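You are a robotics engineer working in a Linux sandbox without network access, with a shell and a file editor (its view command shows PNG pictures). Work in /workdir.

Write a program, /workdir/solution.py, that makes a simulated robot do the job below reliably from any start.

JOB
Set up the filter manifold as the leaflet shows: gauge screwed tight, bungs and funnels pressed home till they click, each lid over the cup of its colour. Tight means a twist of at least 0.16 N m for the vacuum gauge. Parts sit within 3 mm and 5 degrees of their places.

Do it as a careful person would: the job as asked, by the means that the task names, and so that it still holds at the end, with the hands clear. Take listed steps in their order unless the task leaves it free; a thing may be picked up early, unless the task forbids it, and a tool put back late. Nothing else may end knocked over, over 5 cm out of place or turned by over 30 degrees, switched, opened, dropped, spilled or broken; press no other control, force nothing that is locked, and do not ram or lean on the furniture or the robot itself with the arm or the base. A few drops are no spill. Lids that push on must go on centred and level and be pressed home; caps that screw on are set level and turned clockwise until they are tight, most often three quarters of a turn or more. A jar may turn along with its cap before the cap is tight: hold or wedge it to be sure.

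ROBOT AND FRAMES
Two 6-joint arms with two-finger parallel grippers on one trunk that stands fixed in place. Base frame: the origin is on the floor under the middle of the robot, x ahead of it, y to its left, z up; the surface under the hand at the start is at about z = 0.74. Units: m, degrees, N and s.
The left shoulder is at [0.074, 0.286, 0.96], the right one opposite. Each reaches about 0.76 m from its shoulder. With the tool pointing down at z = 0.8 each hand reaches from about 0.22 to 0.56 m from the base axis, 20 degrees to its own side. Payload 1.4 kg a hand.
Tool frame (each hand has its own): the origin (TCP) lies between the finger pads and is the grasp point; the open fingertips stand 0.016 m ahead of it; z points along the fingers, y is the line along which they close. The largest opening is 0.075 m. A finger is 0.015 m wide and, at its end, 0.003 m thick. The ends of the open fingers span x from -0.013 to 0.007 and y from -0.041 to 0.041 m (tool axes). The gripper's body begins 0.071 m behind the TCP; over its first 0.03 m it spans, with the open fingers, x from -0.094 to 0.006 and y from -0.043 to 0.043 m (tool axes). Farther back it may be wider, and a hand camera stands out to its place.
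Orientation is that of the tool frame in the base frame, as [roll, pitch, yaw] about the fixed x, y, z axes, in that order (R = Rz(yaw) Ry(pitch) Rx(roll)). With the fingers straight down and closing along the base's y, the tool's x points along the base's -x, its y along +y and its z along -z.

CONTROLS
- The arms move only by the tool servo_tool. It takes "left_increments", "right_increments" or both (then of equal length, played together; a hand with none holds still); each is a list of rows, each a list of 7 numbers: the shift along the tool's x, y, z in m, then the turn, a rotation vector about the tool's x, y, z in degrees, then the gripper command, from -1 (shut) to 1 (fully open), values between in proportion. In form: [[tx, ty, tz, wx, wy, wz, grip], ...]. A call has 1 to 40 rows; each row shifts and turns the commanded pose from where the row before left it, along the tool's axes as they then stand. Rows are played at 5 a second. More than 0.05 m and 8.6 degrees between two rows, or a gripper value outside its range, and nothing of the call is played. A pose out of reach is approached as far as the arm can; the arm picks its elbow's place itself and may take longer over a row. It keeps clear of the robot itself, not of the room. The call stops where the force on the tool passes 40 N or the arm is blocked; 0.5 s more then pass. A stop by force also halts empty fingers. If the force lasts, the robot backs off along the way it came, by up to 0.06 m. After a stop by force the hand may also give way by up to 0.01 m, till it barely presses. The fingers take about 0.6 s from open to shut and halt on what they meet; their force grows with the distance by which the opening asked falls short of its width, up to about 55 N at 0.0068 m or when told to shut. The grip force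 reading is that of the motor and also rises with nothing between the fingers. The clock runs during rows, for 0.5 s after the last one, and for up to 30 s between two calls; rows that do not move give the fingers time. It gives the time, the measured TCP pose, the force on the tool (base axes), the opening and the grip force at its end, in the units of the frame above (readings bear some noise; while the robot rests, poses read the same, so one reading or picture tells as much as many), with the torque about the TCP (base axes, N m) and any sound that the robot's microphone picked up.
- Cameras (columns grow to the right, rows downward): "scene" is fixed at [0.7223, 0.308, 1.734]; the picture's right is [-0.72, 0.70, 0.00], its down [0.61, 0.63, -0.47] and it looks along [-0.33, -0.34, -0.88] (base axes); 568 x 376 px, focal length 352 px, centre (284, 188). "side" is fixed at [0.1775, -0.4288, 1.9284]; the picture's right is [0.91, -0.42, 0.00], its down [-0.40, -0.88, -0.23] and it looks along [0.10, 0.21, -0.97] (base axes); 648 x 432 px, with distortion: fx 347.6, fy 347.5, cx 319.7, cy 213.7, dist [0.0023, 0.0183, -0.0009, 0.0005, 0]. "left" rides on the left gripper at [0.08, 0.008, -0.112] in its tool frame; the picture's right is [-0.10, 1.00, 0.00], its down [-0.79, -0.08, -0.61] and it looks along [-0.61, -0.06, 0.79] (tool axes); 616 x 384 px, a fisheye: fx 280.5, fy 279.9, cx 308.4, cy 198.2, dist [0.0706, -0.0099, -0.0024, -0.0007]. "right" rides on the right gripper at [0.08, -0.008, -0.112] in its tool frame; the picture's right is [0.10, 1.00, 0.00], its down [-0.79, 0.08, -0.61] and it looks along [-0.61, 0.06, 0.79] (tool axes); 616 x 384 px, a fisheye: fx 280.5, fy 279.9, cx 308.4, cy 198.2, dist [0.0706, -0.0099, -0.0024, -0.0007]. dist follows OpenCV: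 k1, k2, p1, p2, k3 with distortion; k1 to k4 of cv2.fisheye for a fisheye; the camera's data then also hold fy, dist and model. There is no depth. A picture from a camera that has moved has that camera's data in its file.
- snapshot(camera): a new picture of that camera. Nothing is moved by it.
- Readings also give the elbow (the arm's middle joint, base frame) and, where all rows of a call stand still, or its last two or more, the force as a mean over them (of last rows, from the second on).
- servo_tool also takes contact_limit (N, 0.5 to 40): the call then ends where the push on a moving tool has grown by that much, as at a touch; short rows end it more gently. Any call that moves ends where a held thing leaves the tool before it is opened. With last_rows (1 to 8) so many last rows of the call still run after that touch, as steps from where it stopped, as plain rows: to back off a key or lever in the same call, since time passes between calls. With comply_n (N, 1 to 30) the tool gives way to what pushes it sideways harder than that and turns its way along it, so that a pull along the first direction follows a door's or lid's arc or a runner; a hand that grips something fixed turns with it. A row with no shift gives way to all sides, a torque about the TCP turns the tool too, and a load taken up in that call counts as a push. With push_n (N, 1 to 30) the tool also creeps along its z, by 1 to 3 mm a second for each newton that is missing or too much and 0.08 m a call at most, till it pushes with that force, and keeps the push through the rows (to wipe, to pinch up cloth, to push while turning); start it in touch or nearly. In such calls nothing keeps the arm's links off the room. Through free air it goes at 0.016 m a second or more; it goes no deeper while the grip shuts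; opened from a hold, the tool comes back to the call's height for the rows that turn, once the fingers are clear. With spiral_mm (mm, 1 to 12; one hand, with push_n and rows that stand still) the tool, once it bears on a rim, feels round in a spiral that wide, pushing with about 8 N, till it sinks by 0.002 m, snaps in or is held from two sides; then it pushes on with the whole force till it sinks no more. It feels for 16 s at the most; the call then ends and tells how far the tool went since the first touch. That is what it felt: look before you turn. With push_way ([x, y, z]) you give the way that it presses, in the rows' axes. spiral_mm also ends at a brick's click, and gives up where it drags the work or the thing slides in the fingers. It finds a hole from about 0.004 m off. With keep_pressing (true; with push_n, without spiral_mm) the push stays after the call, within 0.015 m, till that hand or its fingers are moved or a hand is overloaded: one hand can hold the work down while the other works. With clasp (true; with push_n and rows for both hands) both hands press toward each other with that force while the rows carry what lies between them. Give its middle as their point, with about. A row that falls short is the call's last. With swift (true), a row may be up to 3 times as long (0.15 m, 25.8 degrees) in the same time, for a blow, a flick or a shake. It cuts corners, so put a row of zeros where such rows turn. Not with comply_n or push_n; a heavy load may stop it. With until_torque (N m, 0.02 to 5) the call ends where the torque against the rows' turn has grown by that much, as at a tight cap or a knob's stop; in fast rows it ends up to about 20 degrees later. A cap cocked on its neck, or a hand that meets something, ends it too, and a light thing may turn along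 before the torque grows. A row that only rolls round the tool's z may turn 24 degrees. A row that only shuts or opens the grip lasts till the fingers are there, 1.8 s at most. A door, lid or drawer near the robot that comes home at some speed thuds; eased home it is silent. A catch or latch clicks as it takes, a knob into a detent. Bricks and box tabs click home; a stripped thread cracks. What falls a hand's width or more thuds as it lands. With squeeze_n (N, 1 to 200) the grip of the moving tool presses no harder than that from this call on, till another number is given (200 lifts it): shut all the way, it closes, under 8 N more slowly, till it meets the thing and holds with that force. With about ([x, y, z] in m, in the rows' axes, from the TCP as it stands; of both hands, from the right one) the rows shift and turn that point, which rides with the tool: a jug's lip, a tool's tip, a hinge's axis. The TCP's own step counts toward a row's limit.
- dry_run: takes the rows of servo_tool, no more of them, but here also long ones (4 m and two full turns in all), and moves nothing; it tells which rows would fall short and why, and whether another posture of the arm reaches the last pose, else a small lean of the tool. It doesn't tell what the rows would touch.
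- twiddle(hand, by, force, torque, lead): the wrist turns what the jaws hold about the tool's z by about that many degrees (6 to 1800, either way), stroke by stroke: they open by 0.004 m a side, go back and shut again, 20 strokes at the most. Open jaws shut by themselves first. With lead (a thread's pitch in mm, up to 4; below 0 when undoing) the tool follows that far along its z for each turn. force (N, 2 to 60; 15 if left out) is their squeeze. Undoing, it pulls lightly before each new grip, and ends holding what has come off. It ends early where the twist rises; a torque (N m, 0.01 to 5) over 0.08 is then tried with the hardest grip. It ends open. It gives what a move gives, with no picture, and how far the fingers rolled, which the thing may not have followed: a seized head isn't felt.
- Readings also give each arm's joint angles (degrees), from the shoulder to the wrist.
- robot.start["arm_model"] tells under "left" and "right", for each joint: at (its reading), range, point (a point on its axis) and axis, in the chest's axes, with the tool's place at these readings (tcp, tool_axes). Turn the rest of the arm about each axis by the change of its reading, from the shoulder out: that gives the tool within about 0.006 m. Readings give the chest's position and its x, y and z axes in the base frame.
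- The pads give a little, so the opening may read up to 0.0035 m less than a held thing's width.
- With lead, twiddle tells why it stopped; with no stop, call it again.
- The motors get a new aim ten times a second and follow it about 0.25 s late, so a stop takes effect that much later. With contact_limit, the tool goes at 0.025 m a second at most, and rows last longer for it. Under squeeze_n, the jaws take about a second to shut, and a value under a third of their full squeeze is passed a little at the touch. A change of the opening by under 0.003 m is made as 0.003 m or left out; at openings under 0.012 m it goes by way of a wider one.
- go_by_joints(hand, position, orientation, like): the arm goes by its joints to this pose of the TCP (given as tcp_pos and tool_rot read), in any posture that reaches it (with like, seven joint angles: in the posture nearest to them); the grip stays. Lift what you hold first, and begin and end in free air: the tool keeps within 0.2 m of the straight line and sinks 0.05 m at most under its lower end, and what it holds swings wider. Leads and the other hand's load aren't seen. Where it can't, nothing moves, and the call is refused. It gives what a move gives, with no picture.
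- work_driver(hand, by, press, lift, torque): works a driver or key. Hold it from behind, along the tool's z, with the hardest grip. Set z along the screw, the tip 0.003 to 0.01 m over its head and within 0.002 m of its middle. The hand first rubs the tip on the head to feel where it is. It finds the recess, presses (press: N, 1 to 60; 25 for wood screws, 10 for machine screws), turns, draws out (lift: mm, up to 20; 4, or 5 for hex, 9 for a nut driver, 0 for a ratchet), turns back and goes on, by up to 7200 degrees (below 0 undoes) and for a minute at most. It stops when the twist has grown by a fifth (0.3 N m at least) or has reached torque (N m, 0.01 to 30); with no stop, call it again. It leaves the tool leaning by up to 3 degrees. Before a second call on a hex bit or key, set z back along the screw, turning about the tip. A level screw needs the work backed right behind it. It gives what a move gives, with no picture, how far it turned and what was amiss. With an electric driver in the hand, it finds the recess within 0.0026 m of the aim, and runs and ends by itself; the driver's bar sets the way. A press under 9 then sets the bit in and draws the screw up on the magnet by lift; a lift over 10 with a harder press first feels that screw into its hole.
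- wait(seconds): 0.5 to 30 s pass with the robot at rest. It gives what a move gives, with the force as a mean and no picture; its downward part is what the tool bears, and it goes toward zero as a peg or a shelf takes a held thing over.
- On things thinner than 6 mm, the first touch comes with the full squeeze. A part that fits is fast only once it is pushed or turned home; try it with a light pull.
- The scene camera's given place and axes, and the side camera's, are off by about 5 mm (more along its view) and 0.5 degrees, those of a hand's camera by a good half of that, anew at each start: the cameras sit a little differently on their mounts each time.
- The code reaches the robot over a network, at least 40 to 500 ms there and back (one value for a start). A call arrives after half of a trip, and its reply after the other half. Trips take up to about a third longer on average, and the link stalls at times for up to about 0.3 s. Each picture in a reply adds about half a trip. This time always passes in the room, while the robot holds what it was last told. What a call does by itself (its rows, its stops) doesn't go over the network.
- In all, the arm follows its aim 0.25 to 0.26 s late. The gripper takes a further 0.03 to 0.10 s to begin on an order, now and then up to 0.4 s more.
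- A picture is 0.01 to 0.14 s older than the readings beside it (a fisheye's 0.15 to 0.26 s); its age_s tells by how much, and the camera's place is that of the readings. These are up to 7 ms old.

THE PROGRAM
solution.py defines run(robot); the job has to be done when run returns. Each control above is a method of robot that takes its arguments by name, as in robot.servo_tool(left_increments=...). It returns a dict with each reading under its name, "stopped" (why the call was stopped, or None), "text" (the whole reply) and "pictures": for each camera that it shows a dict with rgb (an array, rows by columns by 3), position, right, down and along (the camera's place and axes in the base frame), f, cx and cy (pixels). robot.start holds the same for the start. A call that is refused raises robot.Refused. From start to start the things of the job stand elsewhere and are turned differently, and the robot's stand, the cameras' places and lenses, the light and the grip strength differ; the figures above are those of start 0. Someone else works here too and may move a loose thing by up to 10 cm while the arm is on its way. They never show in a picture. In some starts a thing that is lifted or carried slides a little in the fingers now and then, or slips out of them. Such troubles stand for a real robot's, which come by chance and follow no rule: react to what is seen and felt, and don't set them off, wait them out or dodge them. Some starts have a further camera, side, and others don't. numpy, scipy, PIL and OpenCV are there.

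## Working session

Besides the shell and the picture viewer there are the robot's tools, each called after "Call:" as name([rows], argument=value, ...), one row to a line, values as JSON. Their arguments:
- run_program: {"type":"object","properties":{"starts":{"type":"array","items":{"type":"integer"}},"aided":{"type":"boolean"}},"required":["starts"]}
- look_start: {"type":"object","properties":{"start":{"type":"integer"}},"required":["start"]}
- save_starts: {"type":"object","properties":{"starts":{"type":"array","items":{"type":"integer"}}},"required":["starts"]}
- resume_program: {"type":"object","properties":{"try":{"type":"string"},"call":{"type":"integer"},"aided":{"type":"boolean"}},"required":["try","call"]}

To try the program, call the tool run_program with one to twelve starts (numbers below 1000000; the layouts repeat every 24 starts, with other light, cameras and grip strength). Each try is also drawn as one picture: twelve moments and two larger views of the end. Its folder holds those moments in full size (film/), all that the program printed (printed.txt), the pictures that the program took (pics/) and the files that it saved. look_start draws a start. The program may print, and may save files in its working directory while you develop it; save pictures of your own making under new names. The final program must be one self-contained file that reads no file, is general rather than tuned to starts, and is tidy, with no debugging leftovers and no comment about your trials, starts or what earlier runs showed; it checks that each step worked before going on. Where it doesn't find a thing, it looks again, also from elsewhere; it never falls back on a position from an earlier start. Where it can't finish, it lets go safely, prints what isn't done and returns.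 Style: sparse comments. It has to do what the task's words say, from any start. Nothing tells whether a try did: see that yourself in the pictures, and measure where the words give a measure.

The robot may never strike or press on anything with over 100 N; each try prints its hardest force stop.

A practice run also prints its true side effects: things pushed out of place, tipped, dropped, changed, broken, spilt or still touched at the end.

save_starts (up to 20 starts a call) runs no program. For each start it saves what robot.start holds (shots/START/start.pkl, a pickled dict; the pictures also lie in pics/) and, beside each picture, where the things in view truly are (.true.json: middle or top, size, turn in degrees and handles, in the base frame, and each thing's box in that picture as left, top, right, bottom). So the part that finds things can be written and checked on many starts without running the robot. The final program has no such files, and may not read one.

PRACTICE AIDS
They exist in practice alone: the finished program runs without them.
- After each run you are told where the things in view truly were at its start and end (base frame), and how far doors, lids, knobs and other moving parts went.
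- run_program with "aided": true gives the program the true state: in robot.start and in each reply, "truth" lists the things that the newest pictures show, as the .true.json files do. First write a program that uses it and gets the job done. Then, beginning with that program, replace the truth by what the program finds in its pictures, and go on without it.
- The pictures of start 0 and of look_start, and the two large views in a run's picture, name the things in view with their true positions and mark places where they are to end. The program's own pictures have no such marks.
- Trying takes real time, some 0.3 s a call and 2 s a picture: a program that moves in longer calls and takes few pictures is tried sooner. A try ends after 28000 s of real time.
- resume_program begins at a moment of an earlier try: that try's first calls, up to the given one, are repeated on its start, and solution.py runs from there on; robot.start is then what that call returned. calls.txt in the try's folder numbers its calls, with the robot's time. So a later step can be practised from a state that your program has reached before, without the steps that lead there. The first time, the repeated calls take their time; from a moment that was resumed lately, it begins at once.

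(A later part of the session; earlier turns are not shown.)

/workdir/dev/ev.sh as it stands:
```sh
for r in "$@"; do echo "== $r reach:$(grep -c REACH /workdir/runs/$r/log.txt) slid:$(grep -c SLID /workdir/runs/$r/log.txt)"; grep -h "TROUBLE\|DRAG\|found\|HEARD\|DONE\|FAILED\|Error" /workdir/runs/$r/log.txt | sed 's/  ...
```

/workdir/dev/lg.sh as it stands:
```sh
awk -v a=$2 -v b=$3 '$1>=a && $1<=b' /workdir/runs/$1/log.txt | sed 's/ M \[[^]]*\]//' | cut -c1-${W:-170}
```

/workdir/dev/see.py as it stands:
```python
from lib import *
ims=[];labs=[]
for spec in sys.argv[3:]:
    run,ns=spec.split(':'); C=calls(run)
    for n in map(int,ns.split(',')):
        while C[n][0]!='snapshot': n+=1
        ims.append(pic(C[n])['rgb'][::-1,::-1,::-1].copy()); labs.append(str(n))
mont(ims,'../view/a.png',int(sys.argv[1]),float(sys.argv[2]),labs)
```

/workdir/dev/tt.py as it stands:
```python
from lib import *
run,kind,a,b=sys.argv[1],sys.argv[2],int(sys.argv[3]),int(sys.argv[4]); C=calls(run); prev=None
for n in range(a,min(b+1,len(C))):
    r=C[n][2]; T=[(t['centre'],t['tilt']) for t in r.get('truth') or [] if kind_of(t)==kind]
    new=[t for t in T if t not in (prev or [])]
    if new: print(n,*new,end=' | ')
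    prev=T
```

Call:
run_program(starts=[73,74,76,77,78,79,81,88,89,91,93,66], aided=true)

```text
start 73: the program ran to its end; ended at 1288 s after 661 calls; force stops 0; side effects: none; picture: runs/029_start73/film.png
truly, at the start (base frame, m): vacuum manifold middle [0.49, -0.191, 0.78], turned -90.0 degrees; filter support middle [0.324, -0.236, 0.768], turned -166.0 degrees; porous disc middle [0.374, -0.373, 0.745], turned 171.0 degrees; red funnel lid middle [0.276, -0.14, 0.754], turned -156.0 degrees; filter support middle [0.458, -0.655, 0.768], turned -56.0 degrees; porous disc middle [0.661, -0.641, 0.745], turned 174.0 degrees; green funnel lid middle [0.603, -0.061, 0.754], turned 147.0 degrees; filter support middle [0.315, -0.537, 0.768], turned -75.0 degrees; porous disc middle [0.608, -0.296, 0.745], turned 96.0 degrees; blue funnel lid middle [0.66, 0.237, 0.754], turned -94.0 degrees; rubber bung middle [0.278, -0.022, 0.754], turned -76.0 degrees; filter funnel middle [0.62, 0.082, 0.768], turned 26.0 degrees; rubber bung middle [0.438, 0.173, 0.754], turned -119.0 degrees; filter funnel middle [0.367, -0.126, 0.768], turned -94.0 degrees; rubber bung middle [0.34, 0.07, 0.754], turned -100.0 degrees; filter funnel middle [0.434, 0.086, 0.768], turned -113.0 degrees
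truly, at the end (base frame, m): vacuum manifold middle [0.49, -0.191, 0.78], turned -90.0 degrees; filter support middle [0.49, -0.241, 0.836], turned -166.0 degrees; porous disc middle [0.49, -0.06, 0.864], turned -154.0 degrees; red funnel lid middle [0.491, -0.061, 0.938], turned 156.0 degrees; filter support middle [0.49, -0.06, 0.836], turned 3.0 degrees; porous disc middle [0.49, -0.15, 0.864], turned -164.0 degrees; green funnel lid middle [0.491, -0.15, 0.938], turned 159.0 degrees; filter support middle [0.49, -0.15, 0.836], turned -15.0 degrees; porous disc middle [0.49, -0.241, 0.864], turned 170.0 degrees; blue funnel lid middle [0.489, -0.241, 0.938], turned -152.0 degrees; rubber bung middle [0.49, -0.24, 0.818], turned -112.0 degrees; filter funnel middle [0.49, -0.06, 0.894], turned -171.0 degrees; rubber bung middle [0.49, -0.06, 0.818], turned -169.0 degrees; filter funnel middle [0.49, -0.15, 0.894], turned -179.0 degrees; rubber bung middle [0.49, -0.15, 0.818], turned -123.0 degrees; filter funnel middle [0.49, -0.241, 0.894], turned 127.0 degrees

start 74: the program ran to its end; ended at 961 s after 549 calls; force stops 0; side effects: none; picture: runs/029_start74/film.png
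truly, at the start (base frame, m): vacuum manifold middle [0.395, -0.132, 0.78], turned -88.0 degrees; filter support middle [0.409, -0.373, 0.768], turned -50.0 degrees; porous disc middle [0.529, -0.151, 0.745], turned 49.0 degrees; red funnel lid middle [0.278, -0.133, 0.754], turned 78.0 degrees; filter support middle [0.371, -0.589, 0.768], turned 36.0 degrees; porous disc middle [0.294, -0.461, 0.745], turned 14.0 degrees; green funnel lid middle [0.567, 0.236, 0.754], turned 164.0 degrees; filter support middle [0.597, -0.431, 0.768], turned 68.0 degrees; porous disc middle [0.516, -0.295, 0.745], turned -76.0 degrees; blue funnel lid middle [0.346, 0.257, 0.754], turned -166.0 degrees; rubber bung middle [0.176, 0.078, 0.754], turned -158.0 degrees; filter funnel middle [0.448, 0.147, 0.768], turned -73.0 degrees; rubber bung middle [0.361, 0.13, 0.754], turned 32.0 degrees; filter funnel middle [0.261, 0.163, 0.768], turned -12.0 degrees; rubber bung middle [0.271, 0.057, 0.754], turned 18.0 degrees; filter funnel middle [0.441, 0.254, 0.768], turned -68.0 degrees
truly, at the end (base frame, m): vacuum manifold middle [0.395, -0.132, 0.78], turned -88.0 degrees; filter support middle [0.394, -0.092, 0.836], turned -1.0 degrees; porous disc middle [0.39, -0.002, 0.864], turned 36.0 degrees; red funnel lid middle [0.39, -0.001, 0.938], turned 127.0 degrees; filter support middle [0.398, -0.181, 0.836], turned 109.0 degrees; porous disc middle [0.394, -0.092, 0.864], turned 98.0 degrees; green funnel lid middle [0.394, -0.091, 0.938], turned 128.0 degrees; filter support middle [0.39, -0.002, 0.836], turned 115.0 degrees; porous disc middle [0.398, -0.181, 0.864], turned -53.0 degrees; blue funnel lid middle [0.398, -0.182, 0.938], turned 158.0 degrees; rubber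 bung middle [0.397, -0.181, 0.818], turned -98.0 degrees; filter funnel middle [0.394, -0.092, 0.894], turned -155.0 degrees; rubber bung middle [0.39, -0.002, 0.818], turned 20.0 degrees; filter funnel middle [0.398, -0.181, 0.894], turned -170.0 degrees; rubber bung middle [0.393, -0.092, 0.818], turned -6.0 degrees; filter funnel middle [0.39, -0.002, 0.894], turned -144.0 degrees

start 76: the program ran to its end; ended at 1119 s after 621 calls; force stops 0; side effects: none; picture: runs/029_start76/film.png
truly, at the start (base frame, m): vacuum manifold middle [0.423, -0.244, 0.78], turned -90.0 degrees; filter support middle [0.34, -0.582, 0.768], turned 6.0 degrees; porous disc middle [0.358, -0.49, 0.745], turned 51.0 degrees; red funnel lid middle [0.23, 0.15, 0.754], turned 69.0 degrees; filter support middle [0.464, -0.637, 0.759], turned -50.0 degrees; porous disc middle [0.563, -0.427, 0.745], turned -173.0 degrees; green funnel lid middle [0.238, -0.107, 0.754], turned -145.0 degrees; filter support middle [0.637, -0.638, 0.768], turned -60.0 degrees; porous disc middle [0.568, -0.508, 0.745], turned -108.0 degrees; blue funnel lid middle [0.411, 0.078, 0.754], turned 35.0 degrees; rubber bung middle [0.581, 0.116, 0.754], turned -78.0 degrees; filter funnel middle [0.28, -0.283, 0.768], turned 55.0 degrees; rubber bung middle [0.407, 0.18, 0.754], turned -47.0 degrees; filter funnel middle [0.251, 0.052, 0.768], turned -104.0 degrees; rubber bung middle [0.335, 0.205, 0.754], turned -26.0 degrees; filter funnel middle [0.554, -0.194, 0.768], turned -97.0 degrees
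truly, at the end (base frame, m): vacuum manifold middle [0.423, -0.245, 0.78], turned -90.0 degrees; filter support middle [0.423, -0.204, 0.836], turned 65.0 degrees; porous disc middle [0.423, -0.294, 0.864], turned 87.0 degrees; red funnel lid middle [0.424, -0.115, 0.938], turned -160.0 degrees; filter support middle [0.423, -0.114, 0.836], turned 48.0 degrees; porous disc middle [0.423, -0.204, 0.864], turned -157.0 degrees; green funnel lid middle [0.422, -0.204, 0.938], turned 108.0 degrees; filter support middle [0.422, -0.294, 0.836], turned -36.0 degrees; porous disc middle [0.423, -0.115, 0.864], turned -62.0 degrees; blue funnel lid middle [0.422, -0.294, 0.938], turned -14.0 degrees; rubber bung middle [0.423, -0.114, 0.818], turned -80.0 degrees; filter funnel middle [0.422, -0.294, 0.894], turned -83.0 degrees; rubber bung middle [0.422, -0.294, 0.818], turned -95.0 degrees; filter funnel middle [0.423, -0.204, 0.894], turned 179.0 degrees; rubber bung middle [0.423, -0.204, 0.818], turned -74.0 degrees; filter funnel middle [0.423, -0.114, 0.894], turned 138.0 degrees

start 77: the program ran to its end; ended at 1087 s after 631 calls; force stops 0; side effects: none; picture: runs/029_start77/film.png
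truly, at the start (base frame, m): vacuum manifold middle [0.363, -0.206, 0.78], turned 121.0 degrees; filter support middle [0.443, -0.491, 0.768], turned -34.0 degrees; porous disc middle [0.584, -0.264, 0.745], turned -29.0 degrees; red funnel lid middle [0.395, 0.064, 0.754], turned 79.0 degrees; filter support middle [0.738, -0.486, 0.768], turned -38.0 degrees; porous disc middle [0.602, -0.347, 0.745], turned 67.0 degrees; green funnel lid middle [0.629, 0.215, 0.754], turned 54.0 degrees; filter support middle [0.569, -0.685, 0.768], turned 143.0 degrees; porous disc middle [0.446, -0.576, 0.745], turned -84.0 degrees; blue funnel lid middle [0.48, 0.15, 0.754], turned 98.0 degrees; rubber bung middle [0.47, 0.319, 0.754], turned -31.0 degrees; filter funnel middle [0.594, -0.171, 0.768], turned 117.0 degrees; rubber bung middle [0.301, 0.151, 0.754], turned -26.0 degrees; filter funnel middle [0.571, -0.041, 0.768], turned -82.0 degrees; rubber bung middle [0.537, 0.065, 0.754], turned 70.0 degrees; filter funnel middle [0.736, 0.148, 0.768], turned -168.0 degrees
truly, at the end (base frame, m): vacuum manifold middle [0.365, -0.205, 0.78], turned 120.0 degrees; filter support middle [0.431, -0.317, 0.836], turned -10.0 degrees; porous disc middle [0.431, -0.318, 0.864], turned -18.0 degrees; red funnel lid middle [0.431, -0.318, 0.938], turned 30.0 degrees; filter support middle [0.34, -0.162, 0.836], turned 9.0 degrees; porous disc middle [0.34, -0.163, 0.864], turned -23.0 degrees; green funnel lid middle [0.386, -0.24, 0.938], turned 7.0 degrees; filter support middle [0.385, -0.24, 0.836], turned -170.0 degrees; porous disc middle [0.385, -0.24, 0.864], turned -36.0 degrees; blue funnel lid middle [0.339, -0.162, 0.938], turned 73.0 degrees; rubber bung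 middle [0.385, -0.24, 0.818], turned -91.0 degrees; filter funnel middle [0.431, -0.317, 0.894], turned -130.0 degrees; rubber bung middle [0.431, -0.317, 0.818], turned -146.0 degrees; filter funnel middle [0.34, -0.162, 0.894], turned 52.0 degrees; rubber bung middle [0.34, -0.162, 0.818], turned 34.0 degrees; filter funnel middle [0.385, -0.24, 0.894], turned -134.0 degrees

start 78: the program ran to its end; ended at 1044 s after 689 calls; force stops 0; side effects: none; picture: runs/029_start78/film.png
truly, at the start (base frame, m): vacuum manifold middle [0.49, -0.14, 0.78], turned -90.0 degrees; filter support middle [0.293, -0.39, 0.768], turned -119.0 degrees; porous disc middle [0.336, -0.305, 0.745], turned -139.0 degrees; red funnel lid middle [0.324, -0.07, 0.754], turned -177.0 degrees; filter support middle [0.68, -0.486, 0.768], turned -68.0 degrees; porous disc middle [0.616, -0.202, 0.745], turned 153.0 degrees; green funnel lid middle [0.417, 0.189, 0.754], turned -76.0 degrees; filter support middle [0.593, -0.652, 0.768], turned -99.0 degrees; porous disc middle [0.399, -0.512, 0.745], turned -66.0 degrees; blue funnel lid middle [0.547, 0.319, 0.754], turned 35.0 degrees; rubber bung middle [0.642, 0.363, 0.754], turned 108.0 degrees; filter funnel middle [0.605, -0.117, 0.768], turned 26.0 degrees; rubber bung middle [0.351, 0.07, 0.754], turned -121.0 degrees; filter funnel middle [0.315, 0.178, 0.768], turned 71.0 degrees; rubber bung middle [0.413, 0.297, 0.754], turned -19.0 degrees; filter funnel middle [0.671, 0.174, 0.768], turned 126.0 degrees
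truly, at the end (base frame, m): vacuum manifold middle [0.49, -0.141, 0.78], turned -90.0 degrees; filter support middle [0.49, -0.19, 0.836], turned -59.0 degrees; porous disc middle [0.49, -0.1, 0.864], turned -114.0 degrees; red funnel lid middle [0.49, -0.01, 0.938], turned 171.0 degrees; filter support middle [0.49, -0.01, 0.836], turned -20.0 degrees; porous disc middle [0.49, -0.01, 0.864], turned -170.0 degrees; green funnel lid middle [0.49, -0.1, 0.938], turned -100.0 degrees; filter support middle [0.49, -0.1, 0.836], turned -38.0 degrees; porous disc middle [0.49, -0.19, 0.864], turned -18.0 degrees; blue funnel lid middle [0.49, -0.19, 0.938], turned -13.0 degrees; rubber bung middle [0.49, -0.01, 0.818], turned 63.0 degrees; filter funnel middle [0.49, -0.01, 0.894], turned 56.0 degrees; rubber bung middle [0.49, -0.1, 0.818], turned -119.0 degrees; filter funnel middle [0.49, -0.19, 0.894], turned -70.0 degrees; rubber bung middle [0.49, -0.19, 0.818], turned -64.0 degrees; filter funnel middle [0.49, -0.1, 0.894], turned -62.0 degrees

start 79: the program ran to its end; ended at 994 s after 631 calls; force stops 0; side effects: none; picture: runs/029_start79/film.png
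truly, at the start (base frame, m): vacuum manifold middle [0.49, -0.191, 0.78], turned -90.0 degrees; filter support middle [0.319, -0.321, 0.768], turned 87.0 degrees; porous disc middle [0.598, -0.289, 0.745], turned -73.0 degrees; red funnel lid middle [0.298, -0.027, 0.754], turned 57.0 degrees; filter support middle [0.349, -0.474, 0.768], turned -128.0 degrees; porous disc middle [0.42, -0.577, 0.745], turned 65.0 degrees; green funnel lid middle [0.414, 0.053, 0.754], turned 43.0 degrees; filter support middle [0.554, -0.634, 0.768], turned 3.0 degrees; porous disc middle [0.404, -0.661, 0.745], turned 79.0 degrees; blue funnel lid middle [0.329, 0.231, 0.754], turned 124.0 degrees; rubber bung middle [0.413, 0.159, 0.754], turned 54.0 degrees; filter funnel middle [0.628, -0.179, 0.768], turned -3.0 degrees; rubber bung middle [0.286, -0.173, 0.754], turned 177.0 degrees; filter funnel middle [0.627, 0.178, 0.768], turned -136.0 degrees; rubber bung middle [0.485, 0.189, 0.754], turned -13.0 degrees; filter funnel middle [0.308, 0.079, 0.768], turned 178.0 degrees
truly, at the end (base frame, m): vacuum manifold middle [0.49, -0.191, 0.78], turned -90.0 degrees; filter support middle [0.49, -0.15, 0.836], turned 87.0 degrees; porous disc middle [0.491, -0.06, 0.864], turned -99.0 degrees; red funnel lid middle [0.49, -0.061, 0.938], turned 20.0 degrees; filter support middle [0.49, -0.24, 0.836], turned -80.0 degrees; porous disc middle [0.49, -0.24, 0.864], turned 112.0 degrees; green funnel lid middle [0.489, -0.15, 0.938], turned 19.0 degrees; filter support middle [0.49, -0.061, 0.836], turned 62.0 degrees; porous disc middle [0.49, -0.15, 0.864], turned 151.0 degrees; blue funnel lid middle [0.49, -0.24, 0.938], turned 77.0 degrees; rubber bung middle [0.49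, -0.24, 0.818], turned 7.0 degrees; filter funnel middle [0.49, -0.15, 0.894], turned 84.0 degrees; rubber bung middle [0.49, -0.15, 0.818], turned 129.0 degrees; filter funnel middle [0.49, -0.061, 0.894], turned 161.0 degrees; rubber bung middle [0.49, -0.06, 0.818], turned -37.0 degrees; filter funnel middle [0.49, -0.24, 0.894], turned 131.0 degrees

start 81: the program ran to its end; ended at 1021 s after 618 calls; force stops 0; side effects: none; picture: runs/029_start81/film.png
truly, at the start (base frame, m): vacuum manifold middle [0.474, -0.176, 0.78], turned 113.0 degrees; filter support middle [0.447, -0.686, 0.768], turned 120.0 degrees; porous disc middle [0.273, -0.239, 0.745], turned 170.0 degrees; red funnel lid middle [0.638, 0.085, 0.754], turned -16.0 degrees; filter support middle [0.25, -0.515, 0.768], turned -73.0 degrees; porous disc middle [0.581, -0.658, 0.745], turned 67.0 degrees; green funnel lid middle [0.349, 0.149, 0.754], turned -74.0 degrees; filter support middle [0.592, -0.489, 0.768], turned 178.0 degrees; porous disc middle [0.287, -0.366, 0.745], turned -97.0 degrees; blue funnel lid middle [0.33, 0.243, 0.754], turned -154.0 degrees; rubber bung middle [0.24, 0.16, 0.754], turned 152.0 degrees; filter funnel middle [0.531, 0.068, 0.768], turned -157.0 degrees; rubber bung middle [0.469, 0.192, 0.754], turned -78.0 degrees; filter funnel middle [0.276, -0.087, 0.768], turned 33.0 degrees; rubber bung middle [0.397, 0.055, 0.754], turned 149.0 degrees; filter funnel middle [0.551, 0.273, 0.768], turned -123.0 degrees
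truly, at the end (base frame, m): vacuum manifold middle [0.474, -0.176, 0.78], turned 113.0 degrees; filter support middle [0.455, -0.131, 0.836], turned -168.0 degrees; red funnel lid middle [0.524, -0.297, 0.938], turned -112.0 degrees; filter support middle [0.49, -0.214, 0.836], turned 10.0 degrees; porous disc middle [0.455, -0.13, 0.864], turned 112.0 degrees; green funnel lid middle [0.49, -0.214, 0.938], turned -122.0 degrees; filter support middle [0.525, -0.297, 0.836], turned -158.0 degrees; porous disc middle [0.525, -0.297, 0.864], turned -50.0 degrees; blue funnel lid middle [0.455, -0.131, 0.938], turned 169.0 degrees; rubber bung middle [0.524, -0.297, 0.818], turned 68.0 degrees; filter funnel middle [0.49, -0.214, 0.894], turned -169.0 degrees; rubber bung middle [0.49, -0.214, 0.818], turned -117.0 degrees; filter funnel middle [0.525, -0.297, 0.894], turned -95.0 degrees; rubber bung middle [0.455, -0.131, 0.818], turned 126.0 degrees; filter funnel middle [0.455, -0.131, 0.894], turned 146.0 degrees; vacuum gauge middle [0.426, -0.061, 0.816], turned 137.0 degrees

start 88: the program ran to its end; ended at 977 s after 585 calls; force stops 0; side effects: none; picture: runs/029_start88/film.png
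truly, at the start (base frame, m): vacuum manifold middle [0.459, -0.245, 0.78], turned -90.0 degrees; filter support middle [0.314, -0.351, 0.768], turned -35.0 degrees; porous disc middle [0.579, -0.412, 0.745], turned -137.0 degrees; red funnel lid middle [0.248, -0.138, 0.754], turned 115.0 degrees; filter support middle [0.409, -0.742, 0.768], turned 143.0 degrees; porous disc middle [0.598, -0.209, 0.745], turned -46.0 degrees; green funnel lid middle [0.564, 0.01, 0.754], turned 122.0 degrees; filter support middle [0.615, -0.574, 0.768], turned 52.0 degrees; porous disc middle [0.367, -0.445, 0.745], turned 0.0 degrees; blue funnel lid middle [0.467, 0.11, 0.754], turned -114.0 degrees; rubber bung middle [0.354, 0.058, 0.754], turned 107.0 degrees; filter funnel middle [0.436, 0.001, 0.768], turned 66.0 degrees; rubber bung middle [0.584, 0.128, 0.754], turned 40.0 degrees; filter funnel middle [0.256, 0.056, 0.768], turned -164.0 degrees; rubber bung middle [0.264, 0.157, 0.754], turned 159.0 degrees; filter funnel middle [0.494, 0.212, 0.768], turned -116.0 degrees
truly, at the end (base frame, m): vacuum manifold middle [0.459, -0.245, 0.78], turned -90.0 degrees; filter support middle [0.458, -0.294, 0.836], turned -24.0 degrees; porous disc middle [0.46, -0.114, 0.864], turned -126.0 degrees; red funnel lid middle [0.459, -0.114, 0.938], turned 55.0 degrees; filter support middle [0.459, -0.204, 0.836], turned -158.0 degrees; porous disc middle [0.459, -0.204, 0.864], turned 60.0 degrees; green funnel lid middle [0.459, -0.204, 0.938], turned 120.0 degrees; filter support middle [0.46, -0.114, 0.836], turned 97.0 degrees; porous disc middle [0.459, -0.295, 0.864], turned 23.0 degrees; blue funnel lid middle [0.458, -0.295, 0.938], turned -164.0 degrees;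 rubber bung middle [0.459, -0.294, 0.818], turned 58.0 degrees; filter funnel middle [0.459, -0.204, 0.894], turned -75.0 degrees; rubber bung middle [0.46, -0.114, 0.818], turned 4.0 degrees; filter funnel middle [0.46, -0.114, 0.894], turned -152.0 degrees; rubber bung middle [0.459, -0.204, 0.818], turned 99.0 degrees; filter funnel middle [0.458, -0.294, 0.894], turned 119.0 degrees

start 89: the program ran to its end; ended at 967 s after 658 calls; force stops 0; side effects: none; picture: runs/029_start89/film.png
truly, at the start (base frame, m): vacuum manifold middle [0.469, -0.118, 0.78], turned -90.0 degrees; filter support middle [0.469, -0.54, 0.768], turned 81.0 degrees; porous disc middle [0.716, -0.479, 0.745], turned 119.0 degrees; red funnel lid middle [0.404, 0.21, 0.754], turned -89.0 degrees; filter support middle [0.58, -0.093, 0.768], turned 41.0 degrees; porous disc middle [0.362, -0.505, 0.745], turned 123.0 degrees; green funnel lid middle [0.351, -0.078, 0.754], turned 40.0 degrees; filter support middle [0.45, -0.406, 0.768], turned -121.0 degrees; porous disc middle [0.721, -0.347, 0.745], turned 26.0 degrees; blue funnel lid middle [0.672, 0.276, 0.754], turned 19.0 degrees; rubber bung middle [0.389, 0.125, 0.754], turned 146.0 degrees; filter funnel middle [0.581, 0.058, 0.768], turned -77.0 degrees; rubber bung middle [0.328, 0.2, 0.754], turned -74.0 degrees; filter funnel middle [0.571, 0.173, 0.768], turned 66.0 degrees; rubber bung middle [0.309, 0.288, 0.754], turned -158.0 degrees; filter funnel middle [0.521, 0.296, 0.768], turned -142.0 degrees
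truly, at the end (base frame, m): vacuum manifold middle [0.469, -0.118, 0.78], turned -90.0 degrees; filter support middle [0.469, -0.168, 0.836], turned 136.0 degrees; porous disc middle [0.469, -0.078, 0.864], turned 164.0 degrees; red funnel lid middle [0.469, 0.012, 0.938], turned -112.0 degrees; filter support middle [0.47, 0.012, 0.836], turned 67.0 degrees; porous disc middle [0.47, -0.168, 0.864], turned 177.0 degrees; green funnel lid middle [0.469, -0.077, 0.938], turned 52.0 degrees; filter support middle [0.47, -0.078, 0.836], turned -81.0 degrees; porous disc middle [0.47, 0.012, 0.864], turned 74.0 degrees; blue funnel lid middle [0.47, -0.168, 0.938], turned -30.0 degrees; rubber bung middle [0.469, -0.078, 0.818], turned -155.0 degrees; filter funnel middle [0.47, 0.012, 0.894], turned 67.0 degrees; rubber bung middle [0.469, 0.012, 0.818], turned -98.0 degrees; filter funnel middle [0.469, -0.168, 0.894], turned 136.0 degrees; rubber bung middle [0.469, -0.168, 0.818], turned 157.0 degrees; filter funnel middle [0.47, -0.078, 0.894], turned -171.0 degrees

start 91: the program ran to its end; ended at 998 s after 592 calls; force stops 0; side effects: none; picture: runs/029_start91/film.png
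truly, at the start (base frame, m): vacuum manifold middle [0.449, -0.242, 0.78], turned -35.0 degrees; filter support middle [0.443, -0.466, 0.768], turned 79.0 degrees; porous disc middle [0.295, -0.435, 0.745], turned 15.0 degrees; red funnel lid middle [0.287, -0.014, 0.754], turned -92.0 degrees; filter support middle [0.607, -0.612, 0.768], turned 145.0 degrees; porous disc middle [0.633, -0.61, 0.745], turned -123.0 degrees; green funnel lid middle [0.514, 0.079, 0.754], turned -178.0 degrees; filter support middle [0.739, -0.511, 0.768], turned 106.0 degrees; porous disc middle [0.514, -0.745, 0.745], turned -110.0 degrees; blue funnel lid middle [0.394, -0.048, 0.754], turned -89.0 degrees; rubber bung middle [0.529, -0.047, 0.754], turned 124.0 degrees; filter funnel middle [0.359, 0.1, 0.768], turned 144.0 degrees; rubber bung middle [0.494, 0.189, 0.754], turned 133.0 degrees; filter funnel middle [0.675, 0.183, 0.768], turned -120.0 degrees; rubber bung middle [0.271, 0.198, 0.754], turned -16.0 degrees; filter funnel middle [0.572, 0.174, 0.777], turned -103.0 degrees
truly, at the end (base frame, m): vacuum manifold middle [0.449, -0.242, 0.78], turned -35.0 degrees; filter support middle [0.343, -0.167, 0.836], turned 126.0 degrees; porous disc middle [0.49, -0.271, 0.864], turned 61.0 degrees; red funnel lid middle [0.342, -0.168, 0.938], turned -116.0 degrees; filter support middle [0.49, -0.271, 0.836], turned 168.0 degrees; porous disc middle [0.417, -0.219, 0.864], turned -87.0 degrees; green funnel lid middle [0.416, -0.219, 0.938], turned 158.0 degrees; filter support middle [0.416, -0.219, 0.836], turned 153.0 degrees; porous disc middle [0.343, -0.167, 0.864], turned -38.0 degrees; blue funnel lid middle [0.49, -0.27, 0.938], turned -113.0 degrees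; rubber bung middle [0.49, -0.271, 0.818], turned 101.0 degrees; filter funnel middle [0.49, -0.271, 0.894], turned -99.0 degrees; rubber bung middle [0.343, -0.167, 0.818], turned 85.0 degrees; filter funnel middle [0.416, -0.219, 0.894], turned -41.0 degrees; rubber bung middle [0.416, -0.219, 0.818], turned -76.0 degrees; filter funnel middle [0.343, -0.167, 0.894], turned -150.0 degrees

start 93: the program ran to its end; ended at 1601 s after 601 calls; force stops 0; side effects: none; picture: runs/029_start93/film.png
truly, at the start (base frame, m): vacuum manifold middle [0.479, -0.242, 0.78], turned -91.0 degrees; filter support middle [0.469, -0.477, 0.768], turned -54.0 degrees; porous disc middle [0.31, -0.37, 0.745], turned -116.0 degrees; red funnel lid middle [0.328, -0.043, 0.754], turned -104.0 degrees; filter support middle [0.595, -0.479, 0.758], turned -119.0 degrees; porous disc middle [0.481, -0.6, 0.745], turned -24.0 degrees; green funnel lid middle [0.584, -0.062, 0.754], turned -179.0 degrees; filter support middle [0.599, -0.726, 0.768], turned -96.0 degrees; porous disc middle [0.306, -0.51, 0.745], turned 152.0 degrees; blue funnel lid middle [0.413, 0.078, 0.754], turned 63.0 degrees; rubber bung middle [0.362, -0.294, 0.754], turned -145.0 degrees; filter funnel middle [0.604, -0.277, 0.768], turned -50.0 degrees; rubber bung middle [0.268, 0.135, 0.754], turned 22.0 degrees; filter funnel middle [0.583, 0.111, 0.768], turned -107.0 degrees; rubber bung middle [0.417, 0.217, 0.754], turned -129.0 degrees; filter funnel middle [0.503, 0.221, 0.768], turned -3.0 degrees
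truly, at the end (base frame, m): vacuum manifold middle [0.479, -0.242, 0.78], turned -91.0 degrees; filter support middle [0.48, -0.202, 0.836], turned -18.0 degrees; porous disc middle [0.31, -0.37, 0.745], turned -116.0 degrees; red funnel lid middle [0.328, -0.043, 0.754], turned -104.0 degrees; filter support middle [0.481, -0.111, 0.836], turned -112.0 degrees; porous disc middle [0.476, -0.595, 0.745], turned -24.0 degrees; green funnel lid middle [0.584, -0.062, 0.754], turned -179.0 degrees; filter support middle [0.657, -0.792, 0.768], turned 168.0 degrees; porous disc middle [0.306, -0.51, 0.745], turned 152.0 degrees; blue funnel lid middle [0.413, 0.078, 0.754], turned 63.0 degrees; rubber bung middle [0.479, -0.202, 0.818], turned -145.0 degrees; filter funnel middle [0.604, -0.277, 0.768], turned -50.0 degrees; rubber bung middle [0.478, -0.292, 0.818], turned -41.0 degrees; filter funnel middle [0.583, 0.111, 0.768], turned -107.0 degrees; rubber bung middle [0.48, -0.112, 0.818], turned -168.0 degrees; filter funnel middle [0.503, 0.221, 0.768], turned -3.0 degrees
Gave up: a support was not found. Not done: support over the blue cup, disc over the red cup, disc over the green cup, disc over the blue cup, funnel over the red cup, funnel over the green cup, funnel over the blue cup, lid over the red cup, lid over the green cup, lid over the blue cup.

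start 66: the program ran to its end; ended at 1179 s after 745 calls; force stops 0; side effects: none; picture: runs/029_start66/film.png
truly, at the start (base frame, m): vacuum manifold middle [0.496, -0.193, 0.78], turned -91.0 degrees; filter support middle [0.732, -0.614, 0.768], turned -27.0 degrees; porous disc middle [0.435, -0.432, 0.745], turned 152.0 degrees; red funnel lid middle [0.425, 0.163, 0.754], turned -110.0 degrees; filter support middle [0.64, -0.702, 0.768], turned -136.0 degrees; porous disc middle [0.319, -0.253, 0.745], turned 16.0 degrees; green funnel lid middle [0.353, -0.111, 0.754], turned -143.0 degrees; filter support middle [0.455, -0.52, 0.768], turned 91.0 degrees; porous disc middle [0.645, -0.595, 0.745], turned -130.0 degrees; blue funnel lid middle [0.632, 0.144, 0.754], turned -68.0 degrees; rubber bung middle [0.59, -0.171, 0.754], turned -172.0 degrees; filter funnel middle [0.355, 0.023, 0.768], turned 153.0 degrees; rubber bung middle [0.277, -0.191, 0.754], turned -7.0 degrees; filter funnel middle [0.451, 0.038, 0.768], turned -75.0 degrees; rubber bung middle [0.54, 0.155, 0.754], turned -146.0 degrees; filter funnel middle [0.693, 0.25, 0.768], turned -46.0 degrees
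truly, at the end (base frame, m): vacuum manifold middle [0.496, -0.193, 0.78], turned -91.0 degrees; filter support middle [0.496, -0.153, 0.836], turned 15.0 degrees; porous disc middle [0.496, -0.152, 0.864], turned -163.0 degrees; red funnel lid middle [0.498, -0.062, 0.938], turned -135.0 degrees; filter support middle [0.498, -0.063, 0.836], turned -69.0 degrees; porous disc middle [0.495, -0.243, 0.864], turned 14.0 degrees; green funnel lid middle [0.496, -0.152, 0.938], turned -155.0 degrees; filter support middle [0.495, -0.243, 0.836], turned 127.0 degrees; porous disc middle [0.498, -0.063, 0.864], turned -114.0 degrees; blue funnel lid middle [0.495, -0.243, 0.938], turned -128.0 degrees; rubber bung middle [0.498, -0.063, 0.818], turned -160.0 degrees; filter funnel middle [0.495, -0.243, 0.894], turned 142.0 degrees; rubber bung middle [0.496, -0.153, 0.818], turned -43.0 degrees; filter funnel middle [0.496, -0.153, 0.894], turned 63.0 degrees; rubber bung middle [0.495, -0.243, 0.818], turned -151.0 degrees; filter funnel middle [0.498, -0.063, 0.894], turned -152.0 degrees
```

```bash
cd /workdir/dev; N=16 sh ev.sh 029_start{73,74,76,77,78,79,81,88,89,91,93,66} | grep -v "HEARD snap\|DONE.*\[\]"; grep -n "CARRY.*support" ../runs/029_start93/log.txt | cut -c1-200
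```

```text
== 029_start73 reach:0 slid:3
374 734 DRAG  disc at 659.6 -648.5 745.0 tilt 0 -43.2 25.1 -0.0
393 771  found  disc at 625.8 -629.4 745.0 tilt 0 {}
536 1055 TROUBLE no free way for the arm
538 1059 TROUBLE no free way for the arm
540 1063 TROUBLE no free way for the arm
542 1066 TROUBLE no free way for the arm
== 029_start74 reach:0 slid:1
== 029_start76 reach:0 slid:3
== 029_start77 reach:0 slid:5
== 029_start78 reach:0 slid:8
49 90 TROUBLE a funnel is not where it was
59 108  found  funnel at 637.9 -25.5 767.7 tilt 90 {}
553 855 TROUBLE a funnel would not go in
== 029_start79 reach:0 slid:2
248 443 TROUBLE a bung sits askew
== 029_start81 reach:0 slid:6
393 657 TROUBLE  9 (left hand): the held thing left the tool
403 676  found  funnel at 395.1 97.1 767.7 tilt 90 {}
== 029_start88 reach:0 slid:1
== 029_start89 reach:0 slid:6
367 557 DRAG  disc at 723.6 -477.5 745.0 tilt 0 -48.3 12.9 -0.0
381 581  found  disc at 686.1 -469.2 745.0 tilt 0 {}
461 696 TROUBLE  5 (left hand): the held thing left the tool
467 706  found  funnel at 571.9 175.0 767.7 tilt 90 {}
== 029_start91 reach:0 slid:2
== 029_start93 reach:2 slid:7
272 427 TROUBLE a support would not go in
293 456 TROUBLE a support is not where it was
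299 463  found  support at 649.4 -791.1 759.5 tilt 58 {}
370 579 DRAG  support at 649.4 -791.1 759.5 tilt 58 -18.8 108.4 -0.0
385 607  found  support at 667.3 -810.6 768.0 tilt 180 {}
385 607 TROUBLE a support is out of reach
430 875  found {('support', None): 1}
430 875 TROUBLE a support was not found
469 1058  found  support at 660.5 -799.1 768.0 tilt 180 {}
469 1058 TROUBLE a support is out of reach
514 1238  found {('support', None): 1}
514 1238 TROUBLE a support was not found
553 1397  found  support at 665.5 -793.8 768.0 tilt 180 {}
553 1397 TROUBLE a support is out of reach
598 1582  found {('support', None): 1}
598 1582 TROUBLE a support was not found
== 029_start66 reach:1 slid:3
69:199 345 CARRY right  support at 605.4 -731.7 768.0 tilt 0 pitch 48 roll 7 cost 0.9 -> ('support', 0) pitch 48 roll 1 cost 0.9 grip (54, 35, 7, 0, 0) cpu 49
112:291 454 CARRY right  support at 603.5 -733.9 768.0 tilt 0 pitch 48 roll 6 cost 0.7 -> ('support', 0) pitch 48 roll 1 cost 0.9 grip (54, 35, 7, 0, 0) cpu 56
118:299 463 CARRY right  support at 600.9 -482.8 759.5 tilt 58 pitch 20 roll -18 cost 0.1 ->  support at 280.0 -148.0 759.5 tilt 58 pitch 20 roll -22 cost 0.1 grip (54, 35, 7, 0, 0) cpu 77
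127:323 514 CARRY right  support at 281.0 -147.3 759.5 tilt 58 pitch 28 roll -14 cost 0.2 -> ('support', 0) pitch 30 roll 1 cost 0.2 grip (54, 35, 7, 0, 0) cpu 83
139:344 543 CARRY right  support at 472.4 -479.3 768.0 tilt 0 pitch 0 roll -0 cost 0.0 -> ('support', 1) pitch 0 roll 2 cost 0.0 grip (54, 35, 7, 0, 0) cpu 90
```

```bash
cd /workdir/dev && export OMP_NUM_THREADS=1 OPENBLAS_NUM_THREADS=1; W=130 sh lg.sh 029_start93 199 293 | sed 's/  */ /g; s/ F \[[^]]*\]//' ; python tt.py 029_start93 support 205 226;  python tt.py 029_start93 support 280 293; python see.py 3 0.7 029_start93:208,212,215
```

```text
199 345 CARRY right support at 605.4 -731.7 768.0 tilt 0 pitch 48 roll 7 cost 0.9 -> ('support', 0) pitch 48 roll 1 cost 0.9 grip
201 349 refit support -4.3 0.0 -1.1 q 0.60
204 352 refit support -0.6 0.2 2.0 q 0.64
207 356 settle 3 left -0.5 -0.2 -1.5
208 356 refit support -2.6 2.5 3.0 q 0.57
211 358 refit support 3.0 -3.0 2.1 q 0.55
212 361 shut p 594.9 -726.4 797.8 gap 52.8 
216 368 sight 0.9 -0.7 2.5 q 0.89 ERR 2.3 0.6 0.3 tilt 0
218 370 sight 1.2 -1.2 1.7 q 0.84 ERR 2.3 0.2 0.2 tilt 1
223 376 press 3.5 p 482.8 -111.8 887.2 gap 52.7 above 21.7
224 377 press 3.5 p 483.6 -110.5 886.6 gap 52.7 above 21.1
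226 378 SLID 2.3 -0.3 -4.9 turn 4.6
226 378 sight 1.8 -1.2 2.5 q 0.90 ERR 5.1 -0.0 -1.6 tilt 8
233 386 press 3.5 p 489.4 -108.4 887.4 gap 52.7 above 22.6
234 387 press 3.5 p 491.1 -107.5 887.4 gap 52.7 above 22.6
236 389 SLID -0.5 0.1 -1.1 turn 2.6
236 389 sight -0.4 1.5 1.9 q 0.89 ERR 4.4 0.2 -1.4 tilt 10
241 394 press 3.5 p 482.7 -110.8 882.8 gap 52.7 above 19.7
242 396 press 3.5 p 483.8 -110.6 882.5 gap 52.7 above 19.4
244 397 SLID 1.5 0.1 1.8 turn 10.9
244 397 sight -0.3 1.3 1.8 q 0.88 ERR 1.7 -0.3 1.3 tilt 11
247 401 press 3.5 p 478.1 -111.5 882.5 gap 52.7 above 18.1
248 403 press 3.5 p 479.8 -109.9 882.2 gap 52.7 above 17.9
250 404 SLID -1.5 0.3 1.1 turn 4.4
250 404 sight 0.5 0.9 0.4 q 0.84 ERR -1.3 -0.0 1.3 tilt 5
255 410 press 3.5 p 478.5 -116.2 882.1 gap 52.7 above 20.9
256 411 press 3.5 p 480.1 -114.8 881.6 gap 52.7 above 20.7
258 412 SLID 0.2 -0.1 -1.4 turn 6.8
258 412 sight 0.2 2.1 0.4 q 0.89 ERR -1.6 -0.6 1.9 tilt 9
260 415 press 3.5 p 478.5 -112.1 879.7 gap 52.6 above 20.0
261 417 press 3.5 p 481.2 -111.4 878.7 gap 52.6 above 19.3
263 418 SLID 0.7 -0.0 -1.8 turn 7.3
263 418 sight 0.9 1.2 -1.2 q 0.81 ERR -2.5 -0.1 1.5 tilt 7
270 425 settle 7 left 0.4 0.4 1.9
271 426 REACH s far as the arm can: row 2 (row 2: joint 4 at its end (1 is at the shoulder); short by 0.0 m and 0.0 degrees) [ 2
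271 426 press 3.5 p 470.2 -119.0 883.4 gap 52.6 above 26.3
272 427 REACH s far as the arm can: row 1 (row 1: joint 4 at its end (1 is at the shoulder); short by 0.0 m and 0.0 degrees) [ 2
272 427 press 3.5 p 471.2 -118.4 883.5 gap 52.6 above 26.4
272 427 TROUBLE a support would not go in p 471.2 -118.4 883.5 gap 52.6 
285 446 settle 9 left -0.2 0.3 40.3
286 447 press 2.5 p 591.9 -722.6 831.3 gap 52.6 above -25.6
287 448 press 2.5 p 593.4 -723.5 830.8 gap 52.6 above -25.8
289 451 withdraw p 591.7 -725.1 895.4 gap 66.6 
291 454 CARRY right support at 603.5 -733.9 768.0 tilt 0 pitch 48 roll 6 cost 0.7 -> ('support', 0) pitch 48 roll 1 cost 0.9 grip
293 456 refit support 2.2 -13.6 4.8 q 0.22
293 456 TROUBLE a support is not where it was p 599.3 -730.4 865.0 gap 67.6 
293 456 withdraw p 599.3 -730.4 865.0 gap 67.6 
205 ([0.469, -0.477, 0.768], 0) ([0.595, -0.479, 0.758], 58) ([0.599, -0.726, 0.768], 0) | 212 ([0.598, -0.726, 0.768], 1) | 214 ([0.595, -0.724, 0.829], 1) | 215 ([0.481, -0.11, 0.881], 0) | 217 ([0.483, -0.11, 0.875], 1) | 219 ([0.484, -0.11, 0.865], 0) | 220 ([0.485, -0.11, 0.865], 0) | 221 ([0.484, -0.11, 0.865], 0) | 222 ([0.483, -0.112, 0.863], 0) | 223 ([0.485, -0.111, 0.859], 5) | 224 ([0.485, -0.11, 0.859], 7) | 225 ([0.477, -0.114, 0.863], 8) | 280 ([0.469, -0.477, 0.768], 0) ([0.595, -0.479, 0.758], 58) ([0.608, -0.733, 0.826], 8) | 281 ([0.608, -0.734, 0.826], 7) | 283 ([0.594, -0.726, 0.802], 3) | 284 ([0.594, -0.725, 0.808], 2) | 285 ([0.597, -0.728, 0.819], 1) | 286 ([0.598, -0.729, 0.813], 1) | 287 ([0.6, -0.731, 0.814], 3) | 288 ([0.652, -0.789, 0.768], 180) | 
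```

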